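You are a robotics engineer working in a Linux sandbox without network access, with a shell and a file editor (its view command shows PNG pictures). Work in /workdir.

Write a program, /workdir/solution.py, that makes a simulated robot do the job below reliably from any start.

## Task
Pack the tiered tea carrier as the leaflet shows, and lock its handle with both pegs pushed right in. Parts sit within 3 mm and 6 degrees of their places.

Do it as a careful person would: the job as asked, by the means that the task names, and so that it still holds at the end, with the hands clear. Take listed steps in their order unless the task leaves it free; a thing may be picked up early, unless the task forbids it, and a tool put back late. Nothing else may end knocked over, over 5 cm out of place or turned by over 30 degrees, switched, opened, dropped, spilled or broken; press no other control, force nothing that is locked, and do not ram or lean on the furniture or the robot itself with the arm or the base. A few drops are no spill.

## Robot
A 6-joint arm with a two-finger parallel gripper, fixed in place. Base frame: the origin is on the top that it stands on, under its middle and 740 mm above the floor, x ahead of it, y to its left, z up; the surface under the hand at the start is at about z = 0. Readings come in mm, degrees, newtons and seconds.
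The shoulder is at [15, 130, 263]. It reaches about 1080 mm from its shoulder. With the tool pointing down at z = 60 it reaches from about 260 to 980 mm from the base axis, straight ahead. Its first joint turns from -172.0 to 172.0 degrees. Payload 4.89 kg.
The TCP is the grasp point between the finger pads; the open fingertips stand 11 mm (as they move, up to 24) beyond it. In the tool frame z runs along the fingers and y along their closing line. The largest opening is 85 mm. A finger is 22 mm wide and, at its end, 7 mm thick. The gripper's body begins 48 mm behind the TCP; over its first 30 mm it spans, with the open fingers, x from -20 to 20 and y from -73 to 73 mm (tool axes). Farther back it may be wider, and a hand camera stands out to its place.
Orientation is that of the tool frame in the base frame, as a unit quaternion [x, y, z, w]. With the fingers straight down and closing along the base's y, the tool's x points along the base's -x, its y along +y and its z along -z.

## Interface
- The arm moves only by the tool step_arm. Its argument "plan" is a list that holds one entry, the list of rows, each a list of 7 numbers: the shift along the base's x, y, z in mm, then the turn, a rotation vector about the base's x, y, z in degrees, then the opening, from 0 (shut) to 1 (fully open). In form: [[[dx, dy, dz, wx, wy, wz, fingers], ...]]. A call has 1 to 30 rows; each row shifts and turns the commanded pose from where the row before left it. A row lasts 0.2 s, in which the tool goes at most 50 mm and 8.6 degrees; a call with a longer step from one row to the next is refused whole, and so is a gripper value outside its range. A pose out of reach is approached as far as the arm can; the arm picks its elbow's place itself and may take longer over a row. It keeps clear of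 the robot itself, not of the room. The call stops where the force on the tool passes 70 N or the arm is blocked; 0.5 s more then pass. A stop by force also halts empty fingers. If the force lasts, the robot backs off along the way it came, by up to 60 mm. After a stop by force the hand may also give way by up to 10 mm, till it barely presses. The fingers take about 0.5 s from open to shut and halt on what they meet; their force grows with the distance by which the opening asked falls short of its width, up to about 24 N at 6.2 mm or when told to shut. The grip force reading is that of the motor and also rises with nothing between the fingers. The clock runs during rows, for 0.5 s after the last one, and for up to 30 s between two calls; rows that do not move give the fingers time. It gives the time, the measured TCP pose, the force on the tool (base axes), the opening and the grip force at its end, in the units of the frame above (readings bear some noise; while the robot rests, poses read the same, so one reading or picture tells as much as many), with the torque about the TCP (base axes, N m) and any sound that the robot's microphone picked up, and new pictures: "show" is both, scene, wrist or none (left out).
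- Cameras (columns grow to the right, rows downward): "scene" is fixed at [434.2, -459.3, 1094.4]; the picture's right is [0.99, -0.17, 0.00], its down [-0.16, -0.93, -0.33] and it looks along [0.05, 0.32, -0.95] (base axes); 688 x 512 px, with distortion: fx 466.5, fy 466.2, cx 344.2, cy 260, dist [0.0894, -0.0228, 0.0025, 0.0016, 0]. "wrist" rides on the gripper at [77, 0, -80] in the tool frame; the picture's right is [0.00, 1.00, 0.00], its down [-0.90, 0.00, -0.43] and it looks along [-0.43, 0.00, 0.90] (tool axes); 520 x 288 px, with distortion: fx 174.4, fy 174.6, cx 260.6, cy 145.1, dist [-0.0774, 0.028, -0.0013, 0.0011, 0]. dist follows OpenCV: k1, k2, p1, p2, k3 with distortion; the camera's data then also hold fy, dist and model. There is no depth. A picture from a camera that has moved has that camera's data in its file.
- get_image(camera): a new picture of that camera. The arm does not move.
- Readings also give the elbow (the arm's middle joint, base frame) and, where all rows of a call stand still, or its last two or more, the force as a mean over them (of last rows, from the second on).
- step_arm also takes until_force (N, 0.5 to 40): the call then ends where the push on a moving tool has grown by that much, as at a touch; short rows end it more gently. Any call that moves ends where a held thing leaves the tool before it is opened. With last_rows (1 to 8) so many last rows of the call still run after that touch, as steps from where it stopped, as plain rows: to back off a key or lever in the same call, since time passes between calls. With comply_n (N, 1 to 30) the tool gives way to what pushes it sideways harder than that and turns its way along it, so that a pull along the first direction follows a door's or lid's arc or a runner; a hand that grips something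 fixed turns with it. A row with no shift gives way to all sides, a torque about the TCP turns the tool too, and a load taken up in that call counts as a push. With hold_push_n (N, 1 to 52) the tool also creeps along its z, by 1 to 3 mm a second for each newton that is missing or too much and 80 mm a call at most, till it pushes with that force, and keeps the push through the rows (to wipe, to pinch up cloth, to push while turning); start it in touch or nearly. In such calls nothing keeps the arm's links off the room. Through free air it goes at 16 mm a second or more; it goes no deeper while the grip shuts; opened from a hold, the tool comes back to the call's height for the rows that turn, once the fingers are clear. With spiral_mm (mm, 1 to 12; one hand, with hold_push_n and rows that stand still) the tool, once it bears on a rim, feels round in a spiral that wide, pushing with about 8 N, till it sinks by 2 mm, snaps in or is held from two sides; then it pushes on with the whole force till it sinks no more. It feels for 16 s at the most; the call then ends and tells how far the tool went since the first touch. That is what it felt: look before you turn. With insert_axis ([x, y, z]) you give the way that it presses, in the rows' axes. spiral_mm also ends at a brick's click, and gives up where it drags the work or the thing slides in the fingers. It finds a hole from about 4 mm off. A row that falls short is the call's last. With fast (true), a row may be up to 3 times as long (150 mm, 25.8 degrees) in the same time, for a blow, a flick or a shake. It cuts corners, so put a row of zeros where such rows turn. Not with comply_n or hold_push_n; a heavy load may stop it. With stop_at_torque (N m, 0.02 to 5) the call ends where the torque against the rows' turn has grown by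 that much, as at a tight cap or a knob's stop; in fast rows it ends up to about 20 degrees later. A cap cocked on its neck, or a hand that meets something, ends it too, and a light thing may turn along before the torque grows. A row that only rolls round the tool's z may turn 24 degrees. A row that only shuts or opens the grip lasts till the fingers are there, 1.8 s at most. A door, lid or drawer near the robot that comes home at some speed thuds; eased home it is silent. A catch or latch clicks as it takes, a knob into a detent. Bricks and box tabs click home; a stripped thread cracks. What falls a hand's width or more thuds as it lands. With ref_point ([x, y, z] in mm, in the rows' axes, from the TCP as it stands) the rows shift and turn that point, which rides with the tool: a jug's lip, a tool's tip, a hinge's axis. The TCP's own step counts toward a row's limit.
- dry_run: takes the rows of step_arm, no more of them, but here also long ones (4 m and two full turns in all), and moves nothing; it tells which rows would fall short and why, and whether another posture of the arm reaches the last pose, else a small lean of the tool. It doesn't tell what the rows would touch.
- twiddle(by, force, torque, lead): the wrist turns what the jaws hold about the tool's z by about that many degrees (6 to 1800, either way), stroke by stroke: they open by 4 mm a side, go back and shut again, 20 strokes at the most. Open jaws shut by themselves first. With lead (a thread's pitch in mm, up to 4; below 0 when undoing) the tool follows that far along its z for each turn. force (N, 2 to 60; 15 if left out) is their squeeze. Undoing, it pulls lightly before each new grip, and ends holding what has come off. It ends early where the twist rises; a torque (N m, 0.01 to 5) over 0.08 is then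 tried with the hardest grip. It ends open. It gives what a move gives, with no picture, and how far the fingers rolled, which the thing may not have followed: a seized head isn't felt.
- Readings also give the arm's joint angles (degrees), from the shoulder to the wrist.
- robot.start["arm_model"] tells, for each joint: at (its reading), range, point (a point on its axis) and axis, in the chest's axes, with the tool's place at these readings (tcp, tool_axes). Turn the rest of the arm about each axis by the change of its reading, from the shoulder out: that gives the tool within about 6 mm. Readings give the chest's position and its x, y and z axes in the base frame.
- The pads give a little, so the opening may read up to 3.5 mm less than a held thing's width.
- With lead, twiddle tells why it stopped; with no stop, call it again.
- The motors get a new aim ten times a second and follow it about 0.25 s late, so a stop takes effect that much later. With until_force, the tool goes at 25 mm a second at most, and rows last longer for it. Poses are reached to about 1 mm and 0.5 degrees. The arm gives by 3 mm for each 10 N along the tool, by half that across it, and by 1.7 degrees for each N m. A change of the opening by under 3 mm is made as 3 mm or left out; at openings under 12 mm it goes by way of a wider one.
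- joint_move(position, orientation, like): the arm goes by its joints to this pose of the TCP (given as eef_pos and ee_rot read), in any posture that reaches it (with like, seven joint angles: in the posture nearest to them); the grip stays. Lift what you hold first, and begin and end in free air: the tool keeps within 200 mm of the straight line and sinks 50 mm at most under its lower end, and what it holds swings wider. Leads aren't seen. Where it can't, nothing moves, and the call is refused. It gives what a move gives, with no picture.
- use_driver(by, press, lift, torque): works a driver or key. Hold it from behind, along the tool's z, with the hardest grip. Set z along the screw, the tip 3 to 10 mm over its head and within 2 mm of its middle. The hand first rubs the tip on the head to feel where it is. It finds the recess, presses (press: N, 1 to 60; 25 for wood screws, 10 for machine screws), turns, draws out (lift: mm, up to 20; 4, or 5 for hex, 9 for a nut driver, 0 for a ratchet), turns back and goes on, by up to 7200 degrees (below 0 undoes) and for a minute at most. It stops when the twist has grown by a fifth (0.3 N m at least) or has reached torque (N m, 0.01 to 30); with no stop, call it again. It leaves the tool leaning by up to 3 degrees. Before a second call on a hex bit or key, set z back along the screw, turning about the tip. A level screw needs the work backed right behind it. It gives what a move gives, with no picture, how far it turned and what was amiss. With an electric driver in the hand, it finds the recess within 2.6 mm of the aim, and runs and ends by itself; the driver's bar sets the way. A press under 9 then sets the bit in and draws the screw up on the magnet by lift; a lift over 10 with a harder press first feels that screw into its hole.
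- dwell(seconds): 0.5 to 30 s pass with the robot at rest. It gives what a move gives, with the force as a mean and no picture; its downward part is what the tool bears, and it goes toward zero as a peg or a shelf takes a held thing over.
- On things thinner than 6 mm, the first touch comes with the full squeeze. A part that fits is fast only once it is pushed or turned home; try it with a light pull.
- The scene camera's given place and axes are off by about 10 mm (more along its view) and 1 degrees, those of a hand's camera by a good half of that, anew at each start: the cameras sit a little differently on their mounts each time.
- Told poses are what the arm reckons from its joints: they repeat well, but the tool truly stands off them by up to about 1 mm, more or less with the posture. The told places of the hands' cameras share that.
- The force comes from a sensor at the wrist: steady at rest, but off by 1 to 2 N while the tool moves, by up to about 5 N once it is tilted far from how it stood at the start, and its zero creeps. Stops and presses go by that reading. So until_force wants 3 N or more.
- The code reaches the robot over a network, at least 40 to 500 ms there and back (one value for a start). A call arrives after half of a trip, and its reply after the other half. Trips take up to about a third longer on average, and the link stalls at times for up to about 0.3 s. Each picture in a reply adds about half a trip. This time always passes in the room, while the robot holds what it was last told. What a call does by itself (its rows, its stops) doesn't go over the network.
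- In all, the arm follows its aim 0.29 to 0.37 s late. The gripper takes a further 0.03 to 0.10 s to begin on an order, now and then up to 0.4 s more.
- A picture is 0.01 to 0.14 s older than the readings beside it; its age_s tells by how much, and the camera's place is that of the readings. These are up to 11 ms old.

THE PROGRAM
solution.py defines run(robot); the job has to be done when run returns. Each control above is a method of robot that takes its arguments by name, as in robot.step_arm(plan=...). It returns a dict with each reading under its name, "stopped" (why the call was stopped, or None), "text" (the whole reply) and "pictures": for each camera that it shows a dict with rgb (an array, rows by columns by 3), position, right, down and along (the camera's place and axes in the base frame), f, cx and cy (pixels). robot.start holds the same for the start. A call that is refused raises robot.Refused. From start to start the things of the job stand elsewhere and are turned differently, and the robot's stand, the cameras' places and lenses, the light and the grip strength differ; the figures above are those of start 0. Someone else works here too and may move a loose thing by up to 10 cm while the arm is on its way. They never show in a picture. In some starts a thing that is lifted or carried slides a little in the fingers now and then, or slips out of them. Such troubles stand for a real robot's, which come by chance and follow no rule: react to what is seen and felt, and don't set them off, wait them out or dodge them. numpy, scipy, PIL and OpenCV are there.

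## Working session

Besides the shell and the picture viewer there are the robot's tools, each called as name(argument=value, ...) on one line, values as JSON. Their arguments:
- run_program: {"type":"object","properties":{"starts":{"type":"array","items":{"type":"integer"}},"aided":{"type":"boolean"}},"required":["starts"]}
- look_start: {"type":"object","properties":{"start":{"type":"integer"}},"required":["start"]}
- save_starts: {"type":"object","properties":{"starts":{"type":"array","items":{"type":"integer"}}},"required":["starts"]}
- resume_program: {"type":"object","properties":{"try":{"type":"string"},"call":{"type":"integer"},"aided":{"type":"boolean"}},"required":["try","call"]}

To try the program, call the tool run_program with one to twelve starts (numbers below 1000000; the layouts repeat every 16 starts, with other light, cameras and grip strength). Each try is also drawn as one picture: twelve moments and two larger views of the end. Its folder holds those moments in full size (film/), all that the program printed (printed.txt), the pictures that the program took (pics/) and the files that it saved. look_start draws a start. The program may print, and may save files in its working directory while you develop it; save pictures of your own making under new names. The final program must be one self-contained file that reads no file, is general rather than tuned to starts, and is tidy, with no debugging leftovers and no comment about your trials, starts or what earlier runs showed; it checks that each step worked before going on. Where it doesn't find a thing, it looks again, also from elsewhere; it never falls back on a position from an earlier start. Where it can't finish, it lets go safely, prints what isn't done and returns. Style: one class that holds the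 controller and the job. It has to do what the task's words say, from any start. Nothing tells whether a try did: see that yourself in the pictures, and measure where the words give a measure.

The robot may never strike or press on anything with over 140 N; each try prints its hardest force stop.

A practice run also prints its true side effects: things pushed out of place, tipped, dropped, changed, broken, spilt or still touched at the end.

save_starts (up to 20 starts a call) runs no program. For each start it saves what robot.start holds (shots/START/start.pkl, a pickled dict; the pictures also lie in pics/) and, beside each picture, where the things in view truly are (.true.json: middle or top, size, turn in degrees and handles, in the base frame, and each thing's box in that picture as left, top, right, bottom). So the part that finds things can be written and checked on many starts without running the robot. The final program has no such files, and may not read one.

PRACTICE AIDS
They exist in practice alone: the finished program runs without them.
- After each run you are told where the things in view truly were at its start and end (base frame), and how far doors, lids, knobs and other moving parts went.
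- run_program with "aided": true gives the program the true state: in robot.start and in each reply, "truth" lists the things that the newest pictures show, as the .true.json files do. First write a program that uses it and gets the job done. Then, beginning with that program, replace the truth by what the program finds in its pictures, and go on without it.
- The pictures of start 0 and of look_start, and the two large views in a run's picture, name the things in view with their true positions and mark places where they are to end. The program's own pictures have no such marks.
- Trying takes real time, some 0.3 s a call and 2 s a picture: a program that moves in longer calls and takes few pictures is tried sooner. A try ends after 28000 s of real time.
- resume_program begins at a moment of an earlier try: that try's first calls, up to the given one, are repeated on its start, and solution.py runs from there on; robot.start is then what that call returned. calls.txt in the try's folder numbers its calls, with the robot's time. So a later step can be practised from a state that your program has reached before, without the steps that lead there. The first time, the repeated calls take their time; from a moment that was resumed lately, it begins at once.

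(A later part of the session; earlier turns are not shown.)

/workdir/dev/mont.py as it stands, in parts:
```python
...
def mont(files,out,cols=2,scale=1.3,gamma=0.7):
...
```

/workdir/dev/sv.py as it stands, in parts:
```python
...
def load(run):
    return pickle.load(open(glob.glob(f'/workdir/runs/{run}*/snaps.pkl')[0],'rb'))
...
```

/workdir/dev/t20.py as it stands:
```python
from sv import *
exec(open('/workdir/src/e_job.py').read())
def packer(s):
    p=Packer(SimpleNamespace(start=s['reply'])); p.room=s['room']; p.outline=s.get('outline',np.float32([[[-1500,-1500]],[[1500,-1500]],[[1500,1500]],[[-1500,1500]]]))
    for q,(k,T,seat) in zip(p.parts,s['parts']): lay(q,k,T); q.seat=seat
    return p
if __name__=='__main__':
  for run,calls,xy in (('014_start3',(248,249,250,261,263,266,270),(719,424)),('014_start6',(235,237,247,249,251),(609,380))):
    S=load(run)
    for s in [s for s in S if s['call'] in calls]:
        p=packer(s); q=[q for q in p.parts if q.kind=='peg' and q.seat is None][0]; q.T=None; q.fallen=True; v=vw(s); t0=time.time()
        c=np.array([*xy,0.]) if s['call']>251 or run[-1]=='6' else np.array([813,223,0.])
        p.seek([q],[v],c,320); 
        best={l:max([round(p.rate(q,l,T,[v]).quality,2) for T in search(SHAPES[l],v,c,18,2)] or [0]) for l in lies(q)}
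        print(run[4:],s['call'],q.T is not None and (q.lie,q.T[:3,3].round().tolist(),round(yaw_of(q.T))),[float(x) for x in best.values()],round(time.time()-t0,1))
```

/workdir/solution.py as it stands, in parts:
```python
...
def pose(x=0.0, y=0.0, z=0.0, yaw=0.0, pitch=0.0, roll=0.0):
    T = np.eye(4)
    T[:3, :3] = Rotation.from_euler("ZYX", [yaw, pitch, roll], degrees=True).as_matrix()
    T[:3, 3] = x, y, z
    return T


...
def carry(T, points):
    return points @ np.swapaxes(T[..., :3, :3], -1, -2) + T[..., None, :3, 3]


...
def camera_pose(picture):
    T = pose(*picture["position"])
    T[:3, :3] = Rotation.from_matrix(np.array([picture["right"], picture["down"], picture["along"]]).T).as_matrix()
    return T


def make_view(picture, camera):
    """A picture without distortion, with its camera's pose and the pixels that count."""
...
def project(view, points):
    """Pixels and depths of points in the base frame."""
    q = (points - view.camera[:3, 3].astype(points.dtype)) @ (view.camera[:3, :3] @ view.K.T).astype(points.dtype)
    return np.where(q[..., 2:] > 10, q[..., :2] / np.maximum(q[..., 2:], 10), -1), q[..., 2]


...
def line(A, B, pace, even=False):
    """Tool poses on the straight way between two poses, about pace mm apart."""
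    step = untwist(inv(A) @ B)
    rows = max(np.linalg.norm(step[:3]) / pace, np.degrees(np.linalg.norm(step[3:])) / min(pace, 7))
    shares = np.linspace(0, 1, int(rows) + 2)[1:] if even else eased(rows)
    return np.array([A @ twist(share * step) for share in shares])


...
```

run_program(starts=[674000,685001,696002,707003,718004,729005,740006,751007,762008,773009], aided=false)

```text
start 674000: the program ran to its end; ended at 736 s after 243 calls; force stops 0; side effects: none; picture: runs/058_start674000/film.png
truly, at the start (base frame, mm): carrier frame middle [523.0, -25.0, 84.0], turned 46.0 degrees; caddy tier middle [413.0, 185.0, 26.0], turned -90.0 degrees; green tea caddy middle [337.0, -29.0, 17.0], turned -76.0 degrees; yellow tea caddy middle [260.0, 300.0, 17.0], turned 5.0 degrees; cup tier middle [218.0, 104.0, 26.0], turned -40.0 degrees; tasting cup middle [729.0, -484.0, 17.0], turned 174.0 degrees; tasting cup middle [691.0, -370.0, 17.0], turned -94.0 degrees; tasting cup middle [798.0, -224.0, 17.0], turned 94.0 degrees; carrier lid middle [719.0, -125.0, 16.0], turned 136.0 degrees; carrier handle middle [317.0, -134.0, 26.0], turned 133.0 degrees; locking peg middle [458.0, -195.0, 10.0], turned 52.0 degrees; locking peg middle [533.0, -195.0, 10.0], turned -171.0 degrees
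truly, at the end (base frame, mm): carrier frame middle [523.0, -24.0, 84.0], turned 46.0 degrees; caddy tier middle [523.0, -24.0, 39.0], turned -134.0 degrees; cup tier middle [523.0, -24.0, 85.0], turned -134.0 degrees; carrier lid middle [523.0, -24.0, 121.0], turned -134.0 degrees; carrier handle middle [523.0, -24.0, 165.0], turned 46.0 degrees; locking peg middle [462.0, -88.0, 161.0], turned -134.0 degrees; locking peg middle [584.0, 40.0, 161.0], turned 46.0 degrees; tea carrier leaflet middle [850.0, 45.0, 133.0], turned -49.0 degrees

start 685001: the program ran to its end; ended at 848 s after 321 calls; force stops 0; side effects: none; picture: runs/058_start685001/film.png
truly, at the start (base frame, mm): carrier frame middle [701.0, -173.0, 84.0], turned -54.0 degrees; caddy tier middle [566.0, 44.0, 26.0], turned -12.0 degrees; yellow tea caddy middle [422.0, 186.0, 17.0], turned 63.0 degrees; cup tier middle [249.0, -52.0, 26.0], turned -27.0 degrees; tasting cup middle [500.0, -305.0, 17.0], turned 56.0 degrees; tasting cup middle [913.0, -482.0, 17.0], turned 102.0 degrees; tasting cup middle [548.0, -468.0, 17.0], turned 17.0 degrees; carrier lid middle [828.0, -355.0, 16.0], turned -124.0 degrees; carrier handle middle [376.0, -377.0, 26.0], turned 151.0 degrees; locking peg middle [550.0, -189.0, 10.0], turned -132.0 degrees; locking peg middle [653.0, -470.0, 10.0], turned 22.0 degrees; tea carrier leaflet middle [950.0, -112.0, 133.0], turned -43.0 degrees
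truly, at the end (base frame, mm): carrier frame middle [700.0, -173.0, 84.0], turned -54.0 degrees; caddy tier middle [701.0, -173.0, 39.0], turned -54.0 degrees; cup tier middle [701.0, -172.0, 85.0], turned -54.0 degrees; carrier lid middle [700.0, -172.0, 121.0], turned 126.0 degrees; carrier handle middle [700.0, -173.0, 165.0], turned -55.0 degrees; locking peg middle [752.0, -245.0, 161.0], turned -54.0 degrees; locking peg middle [649.0, -101.0, 161.0], turned 126.0 degrees; tea carrier leaflet middle [950.0, -112.0, 133.0], turned -43.0 degrees

start 696002: the program ran to its end; ended at 753 s after 282 calls; force stops 0; side effects: none; picture: runs/058_start696002/film.png
truly, at the start (base frame, mm): carrier frame middle [526.0, -50.0, 84.0], turned 37.0 degrees; caddy tier middle [454.0, 126.0, 26.0], turned -149.0 degrees; green tea caddy middle [168.0, 248.0, 17.0], turned 143.0 degrees; yellow tea caddy middle [416.0, 263.0, 17.0], turned -148.0 degrees; cup tier middle [234.0, -16.0, 26.0], turned -41.0 degrees; tasting cup middle [624.0, -353.0, 17.0], turned 40.0 degrees; tasting cup middle [749.0, -434.0, 17.0], turned 125.0 degrees; tasting cup middle [804.0, -327.0, 17.0], turned 40.0 degrees; carrier lid middle [755.0, -155.0, 16.0], turned -118.0 degrees; carrier handle middle [460.0, -197.0, 26.0], turned -50.0 degrees; locking peg middle [583.0, -157.0, 10.0], turned 28.0 degrees; locking peg middle [644.0, -276.0, 10.0], turned -114.0 degrees; tea carrier leaflet middle [909.0, -5.0, 133.0], turned -45.0 degrees
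truly, at the end (base frame, mm): carrier frame middle [566.0, 13.0, 84.0], turned 37.0 degrees; caddy tier middle [565.0, 12.0, 39.0], turned -143.0 degrees; cup tier middle [566.0, 12.0, 85.0], turned -143.0 degrees; carrier lid middle [565.0, 12.0, 121.0], turned 37.0 degrees; carrier handle middle [565.0, 12.0, 165.0], turned 37.0 degrees; locking peg middle [495.0, -41.0, 161.0], turned -143.0 degrees; locking peg middle [636.0, 66.0, 161.0], turned 37.0 degrees; tea carrier leaflet middle [909.0, -5.0, 133.0], turned -45.0 degrees

start 707003: the program ran to its end; ended at 632 s after 235 calls; force stops 0; side effects: none; picture: runs/058_start707003/film.png
truly, at the start (base frame, mm): carrier frame middle [378.0, 370.0, 84.0], turned 98.0 degrees; caddy tier middle [150.0, 360.0, 26.0], turned 2.0 degrees; green tea caddy middle [-45.0, 277.0, 17.0], turned 85.0 degrees; yellow tea caddy middle [301.0, 548.0, 17.0], turned 138.0 degrees; cup tier middle [124.0, 194.0, 26.0], turned 17.0 degrees; tasting cup middle [557.0, -19.0, 17.0], turned -173.0 degrees; tasting cup middle [871.0, 255.0, 17.0], turned 61.0 degrees; tasting cup middle [508.0, 235.0, 17.0], turned 177.0 degrees; carrier lid middle [808.0, 412.0, 16.0], turned -103.0 degrees; carrier handle middle [366.0, 101.0, 26.0], turned 126.0 degrees; locking peg middle [574.0, 265.0, 10.0], turned 178.0 degrees; locking peg middle [646.0, 353.0, 10.0], turned -30.0 degrees
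truly, at the end (base frame, mm): carrier frame middle [378.0, 371.0, 84.0], turned 98.0 degrees; caddy tier middle [377.0, 371.0, 39.0], turned 98.0 degrees; cup tier middle [378.0, 371.0, 85.0], turned -82.0 degrees; carrier lid middle [378.0, 371.0, 121.0], turned -82.0 degrees; carrier handle middle [378.0, 371.0, 165.0], turned 98.0 degrees; locking peg middle [390.0, 284.0, 161.0], turned -82.0 degrees; locking peg middle [366.0, 459.0, 161.0], turned 98.0 degrees; tea carrier leaflet middle [647.0, 637.0, 133.0], turned -1.0 degrees

start 718004: the program ran to its end; ended at 770 s after 236 calls; force stops 0; side effects: none; picture: runs/058_start718004/film.png
truly, at the start (base frame, mm): carrier frame middle [543.0, 62.0, 84.0], turned 145.0 degrees; caddy tier middle [351.0, 172.0, 26.0], turned -109.0 degrees; green tea caddy middle [231.0, 262.0, 17.0], turned -46.0 degrees; yellow tea caddy middle [196.0, 378.0, 17.0], turned -78.0 degrees; cup tier middle [248.0, -25.0, 26.0], turned -29.0 degrees; tasting cup middle [639.0, -411.0, 17.0], turned -139.0 degrees; tasting cup middle [766.0, -393.0, 17.0], turned -90.0 degrees; tasting cup middle [824.0, -341.0, 17.0], turned 43.0 degrees; carrier lid middle [685.0, -106.0, 16.0], turned 85.0 degrees; carrier handle middle [389.0, -279.0, 26.0], turned 127.0 degrees; locking peg middle [554.0, -251.0, 10.0], turned 178.0 degrees; locking peg middle [617.0, -335.0, 10.0], turned -8.0 degrees
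truly, at the end (base frame, mm): carrier frame middle [542.0, 62.0, 84.0], turned 145.0 degrees; caddy tier middle [542.0, 62.0, 39.0], turned 145.0 degrees; cup tier middle [541.0, 61.0, 85.0], turned -35.0 degrees; carrier lid middle [541.0, 61.0, 121.0], turned 145.0 degrees; carrier handle middle [542.0, 62.0, 165.0], turned 145.0 degrees; locking peg middle [615.0, 11.0, 161.0], turned -35.0 degrees; locking peg middle [470.0, 113.0, 161.0], turned 145.0 degrees

start 729005: the program ran to its end; ended at 614 s after 233 calls; force stops 0; side effects: none; picture: runs/058_start729005/film.png
truly, at the start (base frame, mm): carrier frame middle [467.0, -342.0, 84.0], turned -95.0 degrees; caddy tier middle [656.0, -527.0, 26.0], turned -60.0 degrees; green tea caddy middle [821.0, -413.0, 17.0], turned 68.0 degrees; yellow tea caddy middle [940.0, -292.0, 17.0], turned 61.0 degrees; cup tier middle [743.0, -191.0, 26.0], turned -171.0 degrees; tasting cup middle [350.0, -196.0, 17.0], turned 61.0 degrees; tasting cup middle [131.0, -292.0, 17.0], turned 116.0 degrees; tasting cup middle [249.0, -384.0, 17.0], turned -86.0 degrees; carrier lid middle [293.0, -59.0, 16.0], turned 179.0 degrees; carrier handle middle [509.0, -132.0, 26.0], turned 24.0 degrees; locking peg middle [359.0, -332.0, 10.0], turned 106.0 degrees; locking peg middle [269.0, -325.0, 10.0], turned 77.0 degrees; tea carrier leaflet middle [257.0, -561.0, 133.0], turned 180.0 degrees
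truly, at the end (base frame, mm): carrier frame middle [467.0, -342.0, 84.0], turned -95.0 degrees; caddy tier middle [467.0, -342.0, 39.0], turned -95.0 degrees; cup tier middle [467.0, -342.0, 85.0], turned 85.0 degrees; carrier lid middle [467.0, -342.0, 121.0], turned 85.0 degrees; carrier handle middle [467.0, -342.0, 165.0], turned 85.0 degrees; locking peg middle [475.0, -254.0, 161.0], turned 85.0 degrees; locking peg middle [460.0, -430.0, 161.0], turned -95.0 degrees

start 740006: the program ran to its end; ended at 683 s after 256 calls; force stops 0; side effects: none; picture: runs/058_start740006/film.png
truly, at the start (base frame, mm): carrier frame middle [473.0, 367.0, 84.0], turned 83.0 degrees; caddy tier middle [244.0, 446.0, 26.0], turned -174.0 degrees; green tea caddy middle [124.0, 200.0, 17.0], turned 142.0 degrees; yellow tea caddy middle [67.0, 375.0, 17.0], turned -99.0 degrees; cup tier middle [279.0, 215.0, 26.0], turned -14.0 degrees; tasting cup middle [894.0, 280.0, 17.0], turned 61.0 degrees; tasting cup middle [949.0, 419.0, 17.0], turned 121.0 degrees; tasting cup middle [704.0, 191.0, 17.0], turned -18.0 degrees; carrier lid middle [736.0, 362.0, 16.0], turned -156.0 degrees; carrier handle middle [568.0, 154.0, 26.0], turned 137.0 degrees; locking peg middle [596.0, 395.0, 10.0], turned -76.0 degrees; locking peg middle [786.0, 241.0, 10.0], turned -86.0 degrees
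truly, at the end (base frame, mm): carrier frame middle [474.0, 369.0, 84.0], turned 83.0 degrees; caddy tier middle [473.0, 368.0, 39.0], turned -97.0 degrees; cup tier middle [474.0, 368.0, 85.0], turned -97.0 degrees; carrier lid middle [474.0, 369.0, 121.0], turned 83.0 degrees; carrier handle middle [474.0, 369.0, 165.0], turned 83.0 degrees; locking peg middle [463.0, 281.0, 161.0], turned -97.0 degrees; locking peg middle [484.0, 456.0, 161.0], turned 83.0 degrees; tea carrier leaflet middle [805.0, 637.0, 133.0], turned -5.0 degrees

start 751007: the program ran to its end; ended at 650 s after 239 calls; force stops 0; side effects: none; picture: runs/058_start751007/film.png
truly, at the start (base frame, mm): carrier frame middle [434.0, 298.0, 84.0], turned -34.0 degrees; caddy tier middle [197.0, 303.0, 26.0], turned -3.0 degrees; green tea caddy middle [0.0, 160.0, 17.0], turned -102.0 degrees; cup tier middle [202.0, 102.0, 26.0], turned -10.0 degrees; tasting cup middle [600.0, 36.0, 17.0], turned 164.0 degrees; tasting cup middle [949.0, 106.0, 17.0], turned 38.0 degrees; tasting cup middle [538.0, 443.0, 17.0], turned 176.0 degrees; carrier lid middle [737.0, 256.0, 16.0], turned -162.0 degrees; carrier handle middle [428.0, 46.0, 26.0], turned 2.0 degrees; locking peg middle [590.0, 198.0, 10.0], turned -137.0 degrees; locking peg middle [844.0, 102.0, 10.0], turned 151.0 degrees; tea carrier leaflet middle [616.0, 593.0, 133.0], turned -3.0 degrees
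truly, at the end (base frame, mm): carrier frame middle [433.0, 299.0, 84.0], turned -34.0 degrees; caddy tier middle [433.0, 298.0, 39.0], turned 146.0 degrees; cup tier middle [433.0, 299.0, 85.0], turned -34.0 degrees; carrier lid middle [433.0, 298.0, 121.0], turned 146.0 degrees; carrier handle middle [433.0, 299.0, 165.0], turned 146.0 degrees; locking peg middle [507.0, 250.0, 161.0], turned -34.0 degrees; locking peg middle [360.0, 348.0, 161.0], turned 146.0 degrees; tea carrier leaflet middle [616.0, 593.0, 133.0], turned -3.0 degrees

start 762008: the program ran to its end; ended at 593 s after 232 calls; force stops 0; side effects: none; picture: runs/058_start762008/film.png
truly, at the start (base frame, mm): carrier frame middle [497.0, 329.0, 84.0], turned -140.0 degrees; caddy tier middle [210.0, 520.0, 26.0], turned -119.0 degrees; green tea caddy middle [60.0, 343.0, 17.0], turned -7.0 degrees; yellow tea caddy middle [61.0, 465.0, 17.0], turned -73.0 degrees; cup tier middle [229.0, 228.0, 26.0], turned -23.0 degrees; tasting cup middle [812.0, 147.0, 17.0], turned -125.0 degrees; tasting cup middle [880.0, 295.0, 17.0], turned 162.0 degrees; tasting cup middle [563.0, 69.0, 17.0], turned -153.0 degrees; carrier lid middle [718.0, 331.0, 16.0], turned -93.0 degrees; carrier handle middle [391.0, 74.0, 26.0], turned 12.0 degrees; locking peg middle [624.0, 192.0, 10.0], turned -174.0 degrees; locking peg middle [736.0, 133.0, 10.0], turned -61.0 degrees
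truly, at the end (base frame, mm): carrier frame middle [498.0, 330.0, 84.0], turned -140.0 degrees; caddy tier middle [499.0, 330.0, 39.0], turned -140.0 degrees; cup tier middle [498.0, 330.0, 85.0], turned 40.0 degrees; carrier lid middle [498.0, 330.0, 121.0], turned -141.0 degrees; carrier handle middle [498.0, 330.0, 165.0], turned 39.0 degrees; locking peg middle [430.0, 274.0, 161.0], turned -140.0 degrees; locking peg middle [566.0, 387.0, 161.0], turned 40.0 degrees; tea carrier leaflet middle [629.0, 627.0, 133.0], turned -3.0 degrees

start 773009: the program ran to its end; ended at 623 s after 234 calls; force stops 0; side effects: none; picture: runs/058_start773009/film.png
truly, at the start (base frame, mm): carrier frame middle [527.0, 391.0, 84.0], turned 30.0 degrees; caddy tier middle [240.0, 387.0, 26.0], turned 86.0 degrees; green tea caddy middle [-42.0, 260.0, 17.0], turned 18.0 degrees; yellow tea caddy middle [30.0, 341.0, 17.0], turned -4.0 degrees; cup tier middle [157.0, 185.0, 26.0], turned -25.0 degrees; tasting cup middle [773.0, 336.0, 17.0], turned -111.0 degrees; tasting cup middle [925.0, 361.0, 17.0], turned -128.0 degrees; tasting cup middle [825.0, 417.0, 17.0], turned 147.0 degrees; carrier lid middle [689.0, 97.0, 16.0], turned -67.0 degrees; carrier handle middle [420.0, 154.0, 26.0], turned -149.0 degrees; locking peg middle [704.0, 324.0, 10.0], turned -111.0 degrees; locking peg middle [710.0, 247.0, 10.0], turned -104.0 degrees
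truly, at the end (base frame, mm): carrier frame middle [527.0, 391.0, 84.0], turned 30.0 degrees; carrier lid middle [527.0, 391.0, 121.0], turned -150.0 degrees; carrier handle middle [527.0, 391.0, 165.0], turned -150.0 degrees; locking peg middle [603.0, 435.0, 161.0], turned 30.0 degrees; tea carrier leaflet middle [716.0, 623.0, 133.0], turned 4.0 degrees
```

```bash
cd /workdir; for d in runs/058_*; do echo "== $d: $(cat $d/printed.txt | tr '\n' '|' | cut -c1-300)"; ls $d/pics | wc -l; done; ls runs/058_start773009 runs/058_start773009/film; ls runs/058_start773009/pics | tail -8; ls dev/*.py | tr '\n' ' '
```

```text
== runs/058_start674000: 
160
== runs/058_start685001: 
214
== runs/058_start696002: 
188
== runs/058_start707003: 
156
== runs/058_start718004: 
156
== runs/058_start729005: 
154
== runs/058_start740006: 
170
== runs/058_start751007: 
156
== runs/058_start762008: 
154
== runs/058_start773009: 
154
runs/058_start773009:
calls.txt
film
film.png
pics
printed.txt
solution.py

runs/058_start773009/film:
00_0s.png
01_47s.png
02_77s.png
03_117s.png
04_153s.png
05_185s.png
06_233s.png
07_279s.png
08_351s.png
09_441s.png
10_516s.png
11_623s.png
252_wrist.json
252_wrist.png
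255_wrist.json
255_wrist.png
262_wrist.json
262_wrist.png
270_wrist.json
270_wrist.png
dev/base.py dev/crop.py dev/cs.py dev/data.py dev/drops.py dev/ed.py dev/ex1.py dev/ex2.py dev/ex3.py dev/ex4.py dev/fake.py dev/final_054.py dev/fitdim.py dev/hook_542012.py dev/hook_bias.py dev/hook_big.py dev/hook_drop.py dev/hook_dropdata.py dev/hook_post.py dev/hook_resume.py dev/hook_seat.py dev/hook_tilt.py dev/inside.py dev/kin.py dev/lay.py dev/models.py dev/mont.py dev/p1.py dev/p2.py dev/p3.py dev/sol_014.py dev/sv.py dev/t1.py dev/t10.py dev/t11.py dev/t12.py dev/t13.py dev/t14.py dev/t15.py dev/t16.py dev/t17.py dev/t18.py dev/t19.py dev/t2.py dev/t20.py dev/t21.py dev/t22.py dev/t23.py dev/t24.py dev/t25.py dev/t26.py dev/t27.py dev/t28.py dev/t29.py dev/t3.py dev/t30.py dev/t31.py dev/t32.py dev/t33.py dev/t34.py dev/t35.py dev/t36.py dev/t37.py dev/t38.py dev/t39.py dev/t4.py dev/t40.py dev/t41.py dev/t42.py dev/t43.py dev/t44.py dev/t45.py dev/t46.py dev/t47.py dev/t48.py dev/t49.py dev/t5.py dev/t50.py dev/t51.py dev/t52.py dev/t53.py dev/t54.py dev/t55.py dev/t56.py dev/t57.py dev/t58.py dev/t59.py dev/t6.py dev/t60.py dev/t61.py dev/t7.py dev/t8.py dev/t9.py dev/tail.py dev/vt.py 
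```

View /workdir/runs/058_start773009/film.png

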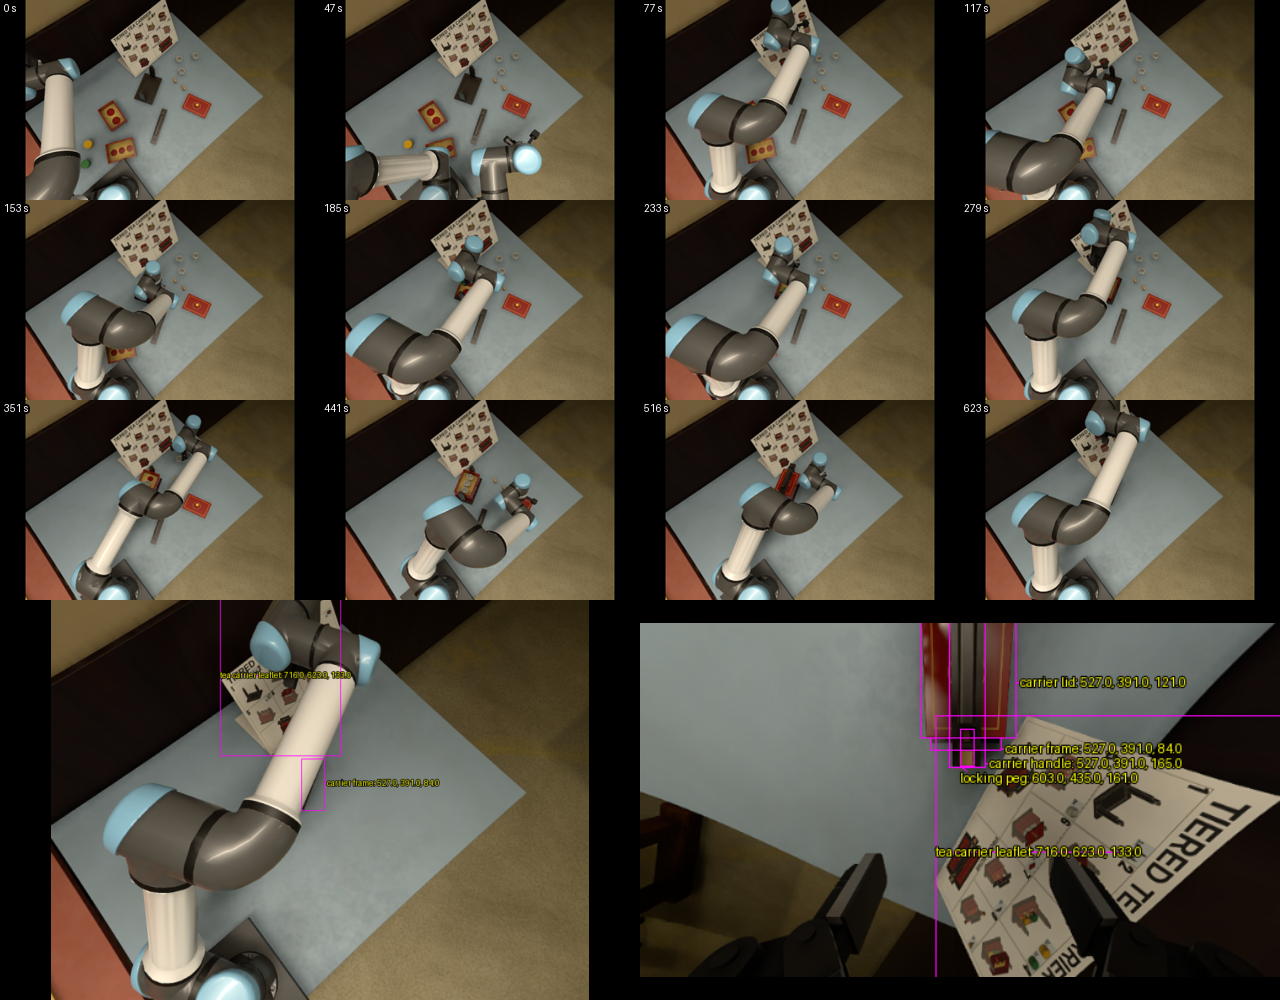

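```bash
cd /workdir && cat dev/inside.py | head -60; cat dev/mont.py | head -30; tail -45 runs/058_start773009/calls.txt | cut -c1-150; ls runs/058_start773009/pics/*.png | tail -16
```

```text
import sys,glob,json,re
exec(open('/workdir/solution.py').read())
def views(d):
    for j in sorted(glob.glob(d+'/pics/*_wrist.json')):
        p=json.load(open(j)); p['rgb']=cv2.imread(j[:-4]+'png')[...,::-1]
        v=make_view(p,camera_pose(p)); v.name=j[-14:-11]; yield v
def best(d,F):
    V=list(views(d)); tab=np.median([table_tone(v) for v in V[1:7]],axis=0); out=[]
    for v in V: v.table=tab
    def sc(v,col,x,z,r):
        at=pixels(v,project(v,carry(F,ring(r,12,z,x)))[0]); return colour_map(v,col)[at].mean()
    near=[v for v in V if np.linalg.norm(v.camera[:3,3]-F[:3,3]-[0,0,80])<330]
    a=[max(min(sc(v,'green',-34*s,55,15),sc(v,'yellow',34*s,55,15)) for s in (1,-1)) for v in near]
    g=lambda v: max(colour_map(v,'gold')[pixels(v,project(v,carry(F,lattice((-45,-25,0,25,45),[y],[73])))[0])].mean() for y in (-33,33))
    b=[min(sc(v,'white',x,100,12) for x in (-47,0,47))*(g(v)>0.55) for v in near]
    for s,z in ((a,55),(b,100)):
        s=np.array(s); v=near[np.where(s>0.6*s.max())[0][-1]]
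        uv,dep=project(v,carry(F,np.array([[0,0,z]],float))); k=2*80*dep[0]/v.K[0,0]/110
        k=200/(2*105*v.K[0,0]/dep[0]); A=np.c_[k*np.eye(2),100-k*uv[0]]
        im=cv2.warpAffine(v.rgb,A,(200,200),flags=cv2.INTER_CUBIC)[...,::-1]; im=(im*min(2.2,150/np.percentile(im,85))).clip(0,255).astype(np.uint8).copy()
        cv2.putText(im,d.split('start')[-1]+' '+v.name,(3,13),0,0.45,(0,255,255),1); out.append(im)
    return out
ims=[]
for a in sys.argv[2:]:
    s,x,y,yaw=a.split(','); ims+=best(f'/workdir/runs/{sys.argv[1]}_start{s}',pose(float(x),float(y),0,float(yaw)))
while len(ims)%6: ims.append(0*ims[0])
cv2.imwrite('/workdir/v/inside.png',np.vstack([np.hstack(ims[i:i+6]) for i in range(0,len(ims),6)]))
import sys,cv2,numpy as np,glob
def mont(files,out,cols=2,scale=1.3,gamma=0.7):
    ims=[]
    for f in files:
        im=cv2.imread(f) if isinstance(f,str) else f
        im=(255*(im/255.)**gamma).astype(np.uint8)
        im=cv2.resize(im,None,fx=scale,fy=scale,interpolation=cv2.INTER_CUBIC)
        if isinstance(f,str): cv2.putText(im,f.split('/')[-1][:3],(4,16),0,0.55,(0,255,255),1)
        ims.append(im)
    h=max(i.shape[0] for i in ims); w=max(i.shape[1] for i in ims)
    ims=[cv2.copyMakeBorder(i,0,h-i.shape[0],0,w-i.shape[1],0) for i in ims]
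    while len(ims)%cols: ims.append(np.zeros_like(ims[0]))
    cv2.imwrite(out,np.vstack([np.hstack(ims[i:i+cols]) for i in range(0,len(ims),cols)]))
if __name__=='__main__':
    mont(sys.argv[4:],sys.argv[1],int(sys.argv[2]),float(sys.argv[3]))
190 524.8 s dry_run
191 527.0 s step_arm
192 529.1 s step_arm
193 532.5 s step_arm
194 536.1 s step_arm
195 537.8 s step_arm
196 540.6 s step_arm
197 541.7 s step_arm
198 543.5 s step_arm
199 545.2 s step_arm
200 545.9 s dry_run
201 548.7 s step_arm
202 551.0 s step_arm
203 554.4 s step_arm
204 555.9 s step_arm
205 557.7 s step_arm
206 559.6 s step_arm
207 560.6 s dry_run
208 567.8 s step_arm
209 569.0 s step_arm
210 571.0 s step_arm
211 574.3 s step_arm
212 575.5 s step_arm
213 577.4 s step_arm
214 577.5 s dry_run
215 584.1 s step_arm
216 584.4 s dry_run
217 586.5 s step_arm
218 588.7 s step_arm
219 592.4 s step_arm
220 595.9 s step_arm
221 597.5 s step_arm
222 600.2 s step_arm
223 601.4 s step_arm
224 603.1 s step_arm
225 604.8 s step_arm
226 605.3 s dry_run
227 608.1 s step_arm
228 610.4 s step_arm
229 614.2 s step_arm
230 615.7 s step_arm
231 617.5 s step_arm
232 619.4 s step_arm
233 619.8 s dry_run
234 622.6 s step_arm
runs/058_start773009/pics/203_wrist.png
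runs/058_start773009/pics/206_wrist.png
runs/058_start773009/pics/210_wrist.png
runs/058_start773009/pics/215_wrist.png
runs/058_start773009/pics/217_wrist.png
runs/058_start773009/pics/218_wrist.png
runs/058_start773009/pics/224_wrist.png
runs/058_start773009/pics/227_wrist.png
runs/058_start773009/pics/234_wrist.png
runs/058_start773009/pics/242_wrist.png
runs/058_start773009/pics/245_wrist.png
runs/058_start773009/pics/246_wrist.png
runs/058_start773009/pics/252_wrist.png
runs/058_start773009/pics/255_wrist.png
runs/058_start773009/pics/262_wrist.png
runs/058_start773009/pics/270_wrist.png
```

```bash
cd /workdir && timeout 200 python3 dev/inside.py 058 674000,523,-24,46 685001,700,-173,-54 696002,566,13,37 707003,378,371,98 718004,542,62,145 729005,467,-342,-95 740006,474,369,83 751007,433,299,-34 762008,498,330,-140 773009,527,391,30; P=runs/058_start773009/pics; python3 dev/mont.py v/peg773.png 3 0.95 $P/218_wrist.png $P/224_wrist.png $P/227_wrist.png $P/234_wrist.png $P/242_wrist.png $P/245_wrist.png $P/255_wrist.png $P/262_wrist.png $P/270_wrist.png
```

```text
(no output)
```

View /workdir/v/inside.png

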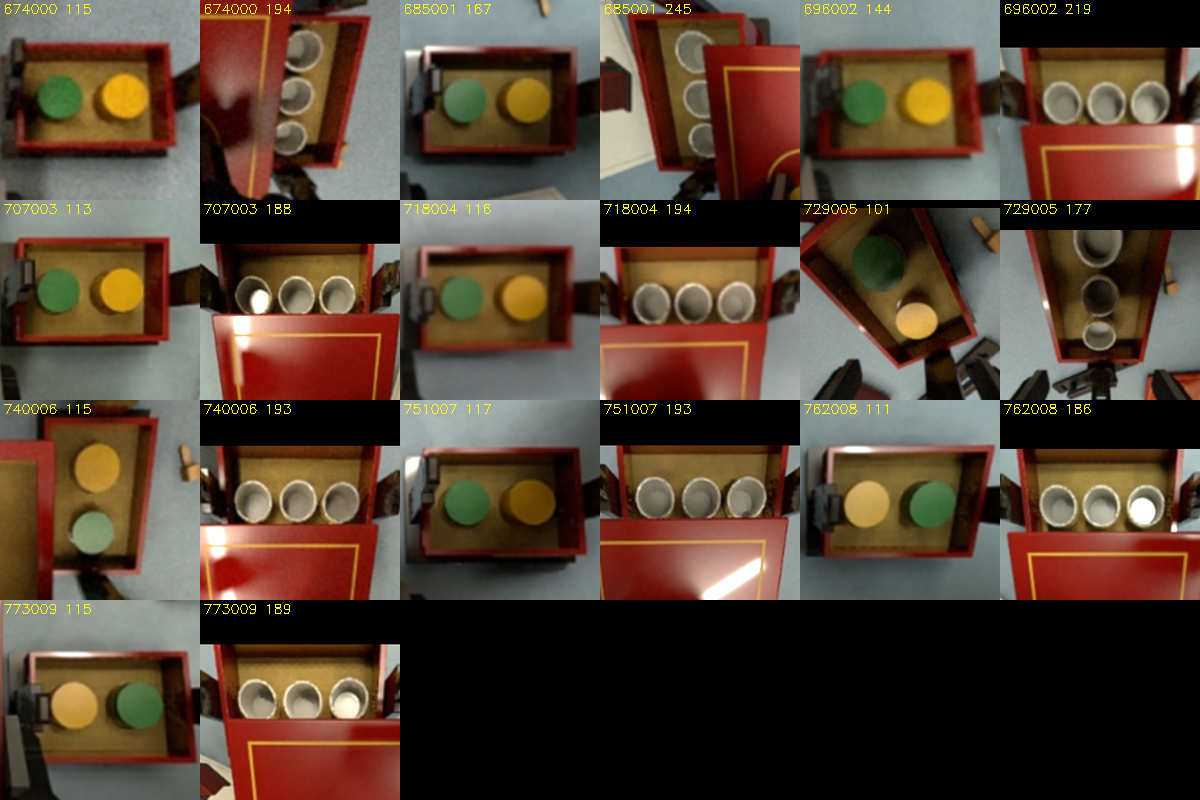

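View /workdir/v/peg773.png

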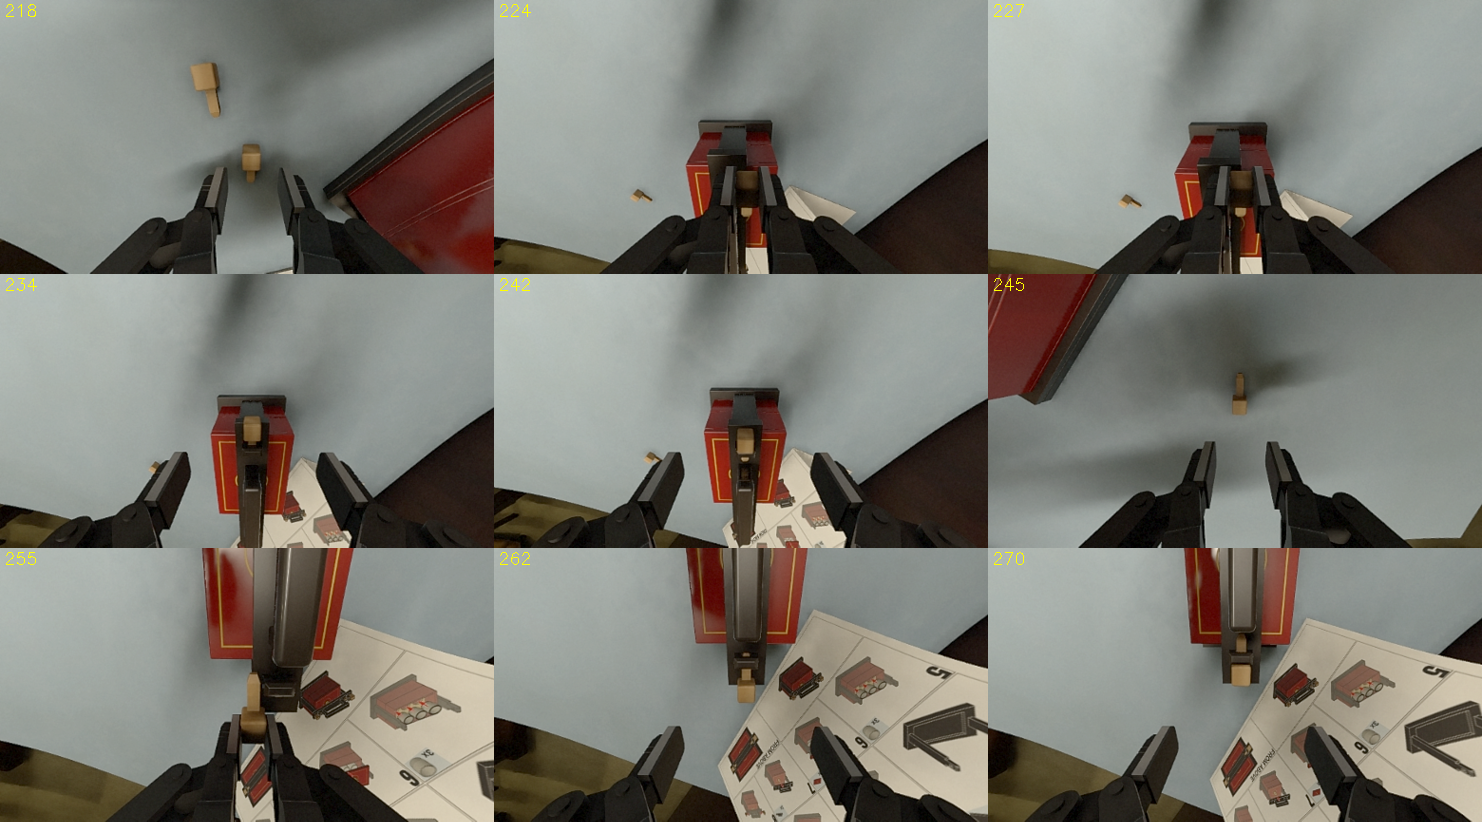

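```bash
cd /workdir && cat > dev/t62.py <<'E'
import sys,glob,json
exec(open('/workdir/solution.py').read())
F=pose(527,391,0,30); out=[]
for n,s in (('242',-1),('270',1)):
    j=f'/workdir/runs/058_start773009/pics/{n}_wrist.json'
    p=json.load(open(j)); p['rgb']=cv2.imread(j[:-4]+'png')[...,::-1]
    v=make_view(p,camera_pose(p))
    xs=np.arange(60,120,0.1); ys=np.arange(-20,20,0.1)
    X,Y=np.meshgrid(xs,ys); P=np.c_[s*X.ravel(),Y.ravel(),np.full(X.size,167.)]
    uv=project(v,carry(F,P))[0].reshape(len(ys),len(xs),2).astype(np.float32)
    im=cv2.remap(v.rgb,uv[...,0],uv[...,1],cv2.INTER_CUBIC)[...,::-1]
    im=(255*(im/255.)**0.6).astype(np.uint8).copy()
    for x in range(60,120,10):
        cv2.line(im,((x-60)*10,0),((x-60)*10,60),(0,255,255),1); cv2.putText(im,str(x),((x-60)*10+3,20),0,0.5,(0,255,255),1)
    cv2.putText(im,n,(5,390),0,0.7,(0,255,255),2); out.append(im)
cv2.imwrite('/workdir/v/pegm.png',np.hstack(out))
E
python3 dev/t62.py; cat dev/drops.py | head -30; for s in 685001 696002 740006 674000; do echo $s; grep -v -E 'step_arm|dry_run' runs/058_start$s/calls.txt | tr '\n' ';' | cut -c1-600; echo; done
```

```text
from t20 import *
import re
def cases(runs=('016',)):
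    for d in sorted(sum((glob.glob(f'/workdir/runs/{r}_start*') for r in runs),[])):
        S=pickle.load(open(d+'/snaps.pkl','rb')); log=open(d+'/log.txt').read()
        for m in re.finditer(r'\[(\d+)\] DROPPED ([a-z ]+) \(([-\d ]+)\)\n(?:.*dry.*\n)*\[(\d+)\] LANDED.*\n(?:.*(?:dry|IDX|TROUBLE).*\n)*\[(\d+)\]   THEN (\[.*\]) ([-\d.]+) (\d+)',log):
            a,b=int(m[4]),int(m[5]); ss=[s for s in S if a<=s['call']<=b]
            yield SimpleNamespace(run=d.split('_')[-1],call=a,kind=m[2],at=np.array([float(x) for x in m[3].split()]),snaps=ss,centre=np.array(eval(m[6])),yaw=float(m[7]),tilt=int(m[8]))
if __name__=='__main__':
    ims=[]
    for c in cases():
        if c.tilt<3 and c.centre[2]<27: continue
        for s in c.snaps[2:3]:
            v=vw(s); u=project(v,c.centre[None])[0][0]; im=draw(v,[],1); n=90 if c.kind not in('lid','handle','cup tier') else 240
            im=cv2.getRectSubPix(im,(n,n),tuple(map(float,u))); im=cv2.resize(im,(180,180),interpolation=cv2.INTER_CUBIC)
            cv2.putText(im,f"{c.run[5:]}/{c.call} t{c.tilt} z{c.centre[2]:.0f}",(2,12),0,0.4,(0,255,255),1); ims.append(im)
    sheet(ims,8)
685001
13 43.4 s get_image;

696002
13 40.9 s get_image;

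740006
13 43.3 s get_image;

674000
13 48.7 s get_image;
/workdir/dev/t62.py:12: RuntimeWarning: invalid value encountered in power
  im=(255*(im/255.)**0.6).astype(np.uint8).copy()
/workdir/dev/t62.py:12: RuntimeWarning: invalid value encountered in cast
  im=(255*(im/255.)**0.6).astype(np.uint8).copy()
```

View /workdir/runs/058_start696002/film.png

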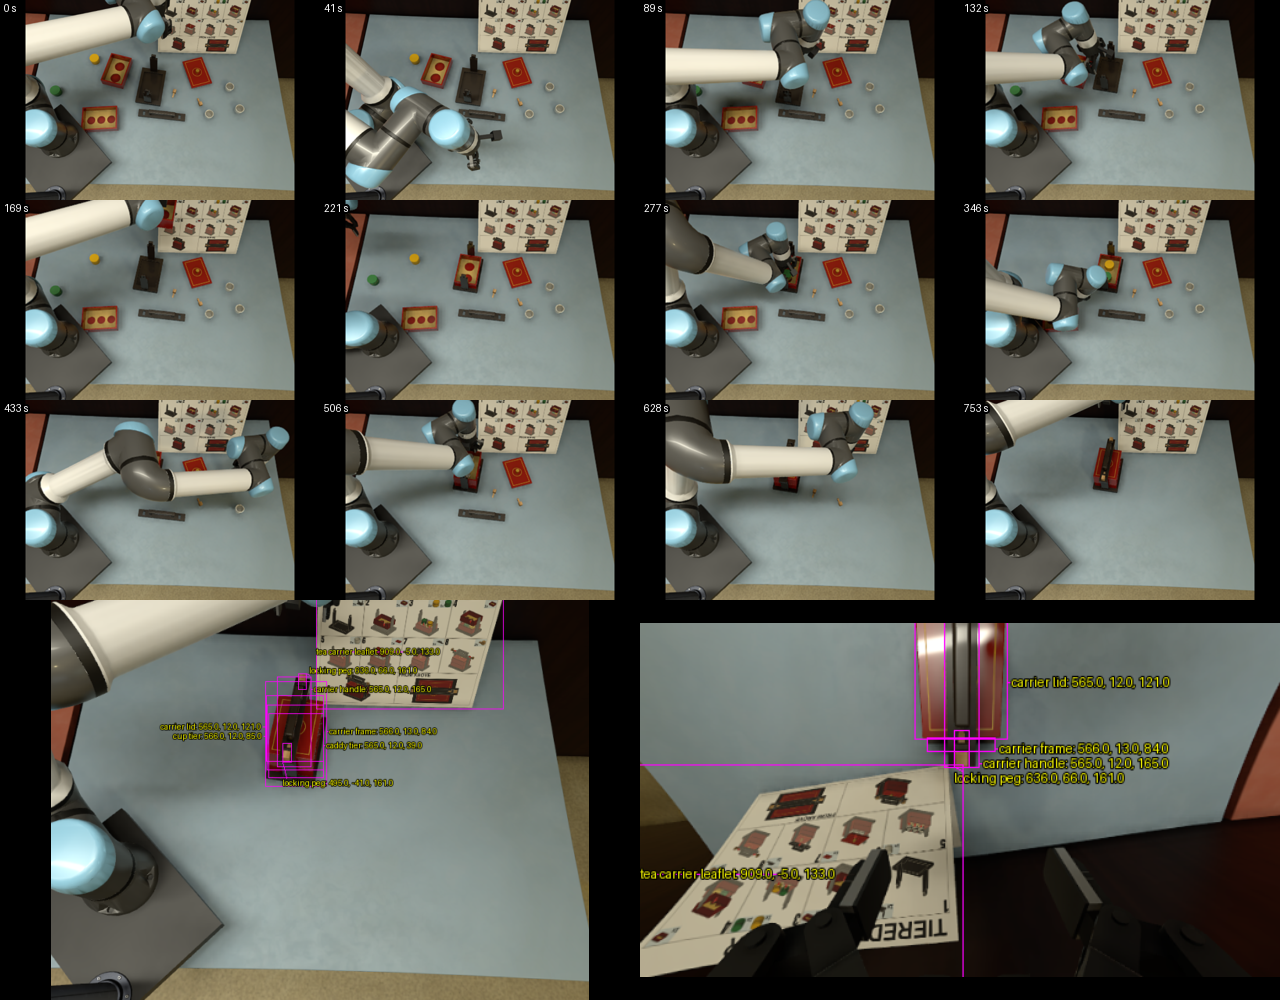

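View /workdir/runs/058_start685001/film.png

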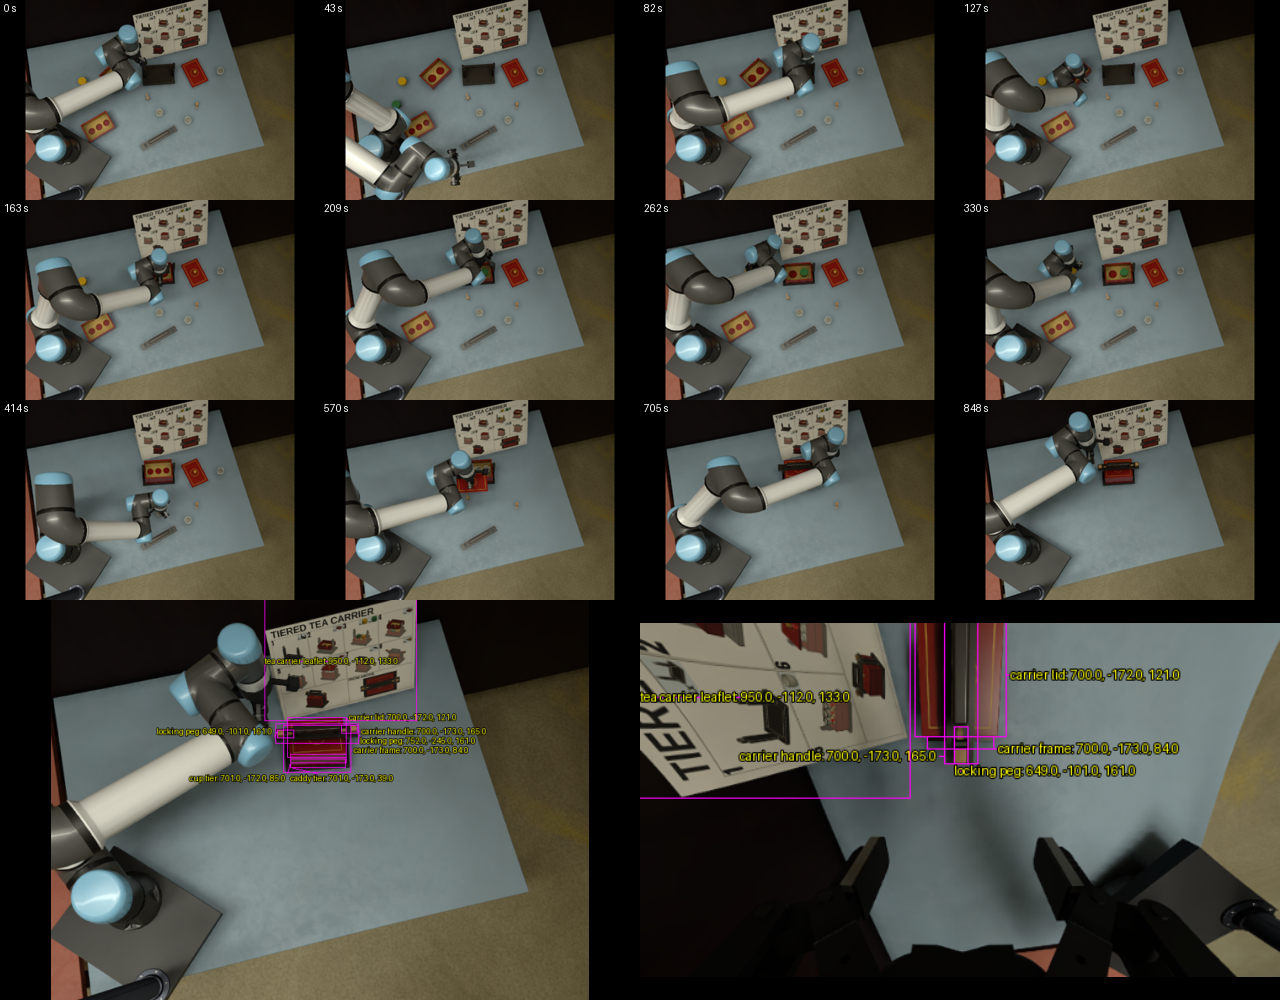

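```bash
cd /workdir && python3 - <<'E'
import sys,glob,re
sys.path.insert(0,'dev')
from mont import mont
def pics(s,a,b): return [f for f in sorted(glob.glob(f'runs/058_start{s}/pics/*_wrist.png')) if a<=int(f.split('/')[-1][:3])<=b]
for s,a,b in (('685001',75,165),('685001',255,380),('696002',14,75),('740006',195,330)):
    f=pics(s,a,b); print(s,a,b,len(f)); mont(f[:42],f'v/m_{s}_{a}.png',6,0.5)
E
cat > dev/t63.py <<'E'
import glob,re
for d in sorted(glob.glob('/workdir/runs/058_start*')):
    n=[int(f.split('/')[-1][:3]) for f in sorted(glob.glob(d+'/pics/*_wrist.png'))]
    print(d[-6:],len(n),n[-1])
E
python3 dev/t63.py
```

```text
685001 75 165 28
685001 255 380 30
696002 14 75 16
740006 195 330 28
674000 78 284
685001 105 365
696002 92 320
707003 76 270
718004 76 276
729005 75 270
740006 83 297
751007 76 278
762008 75 268
773009 75 270
```

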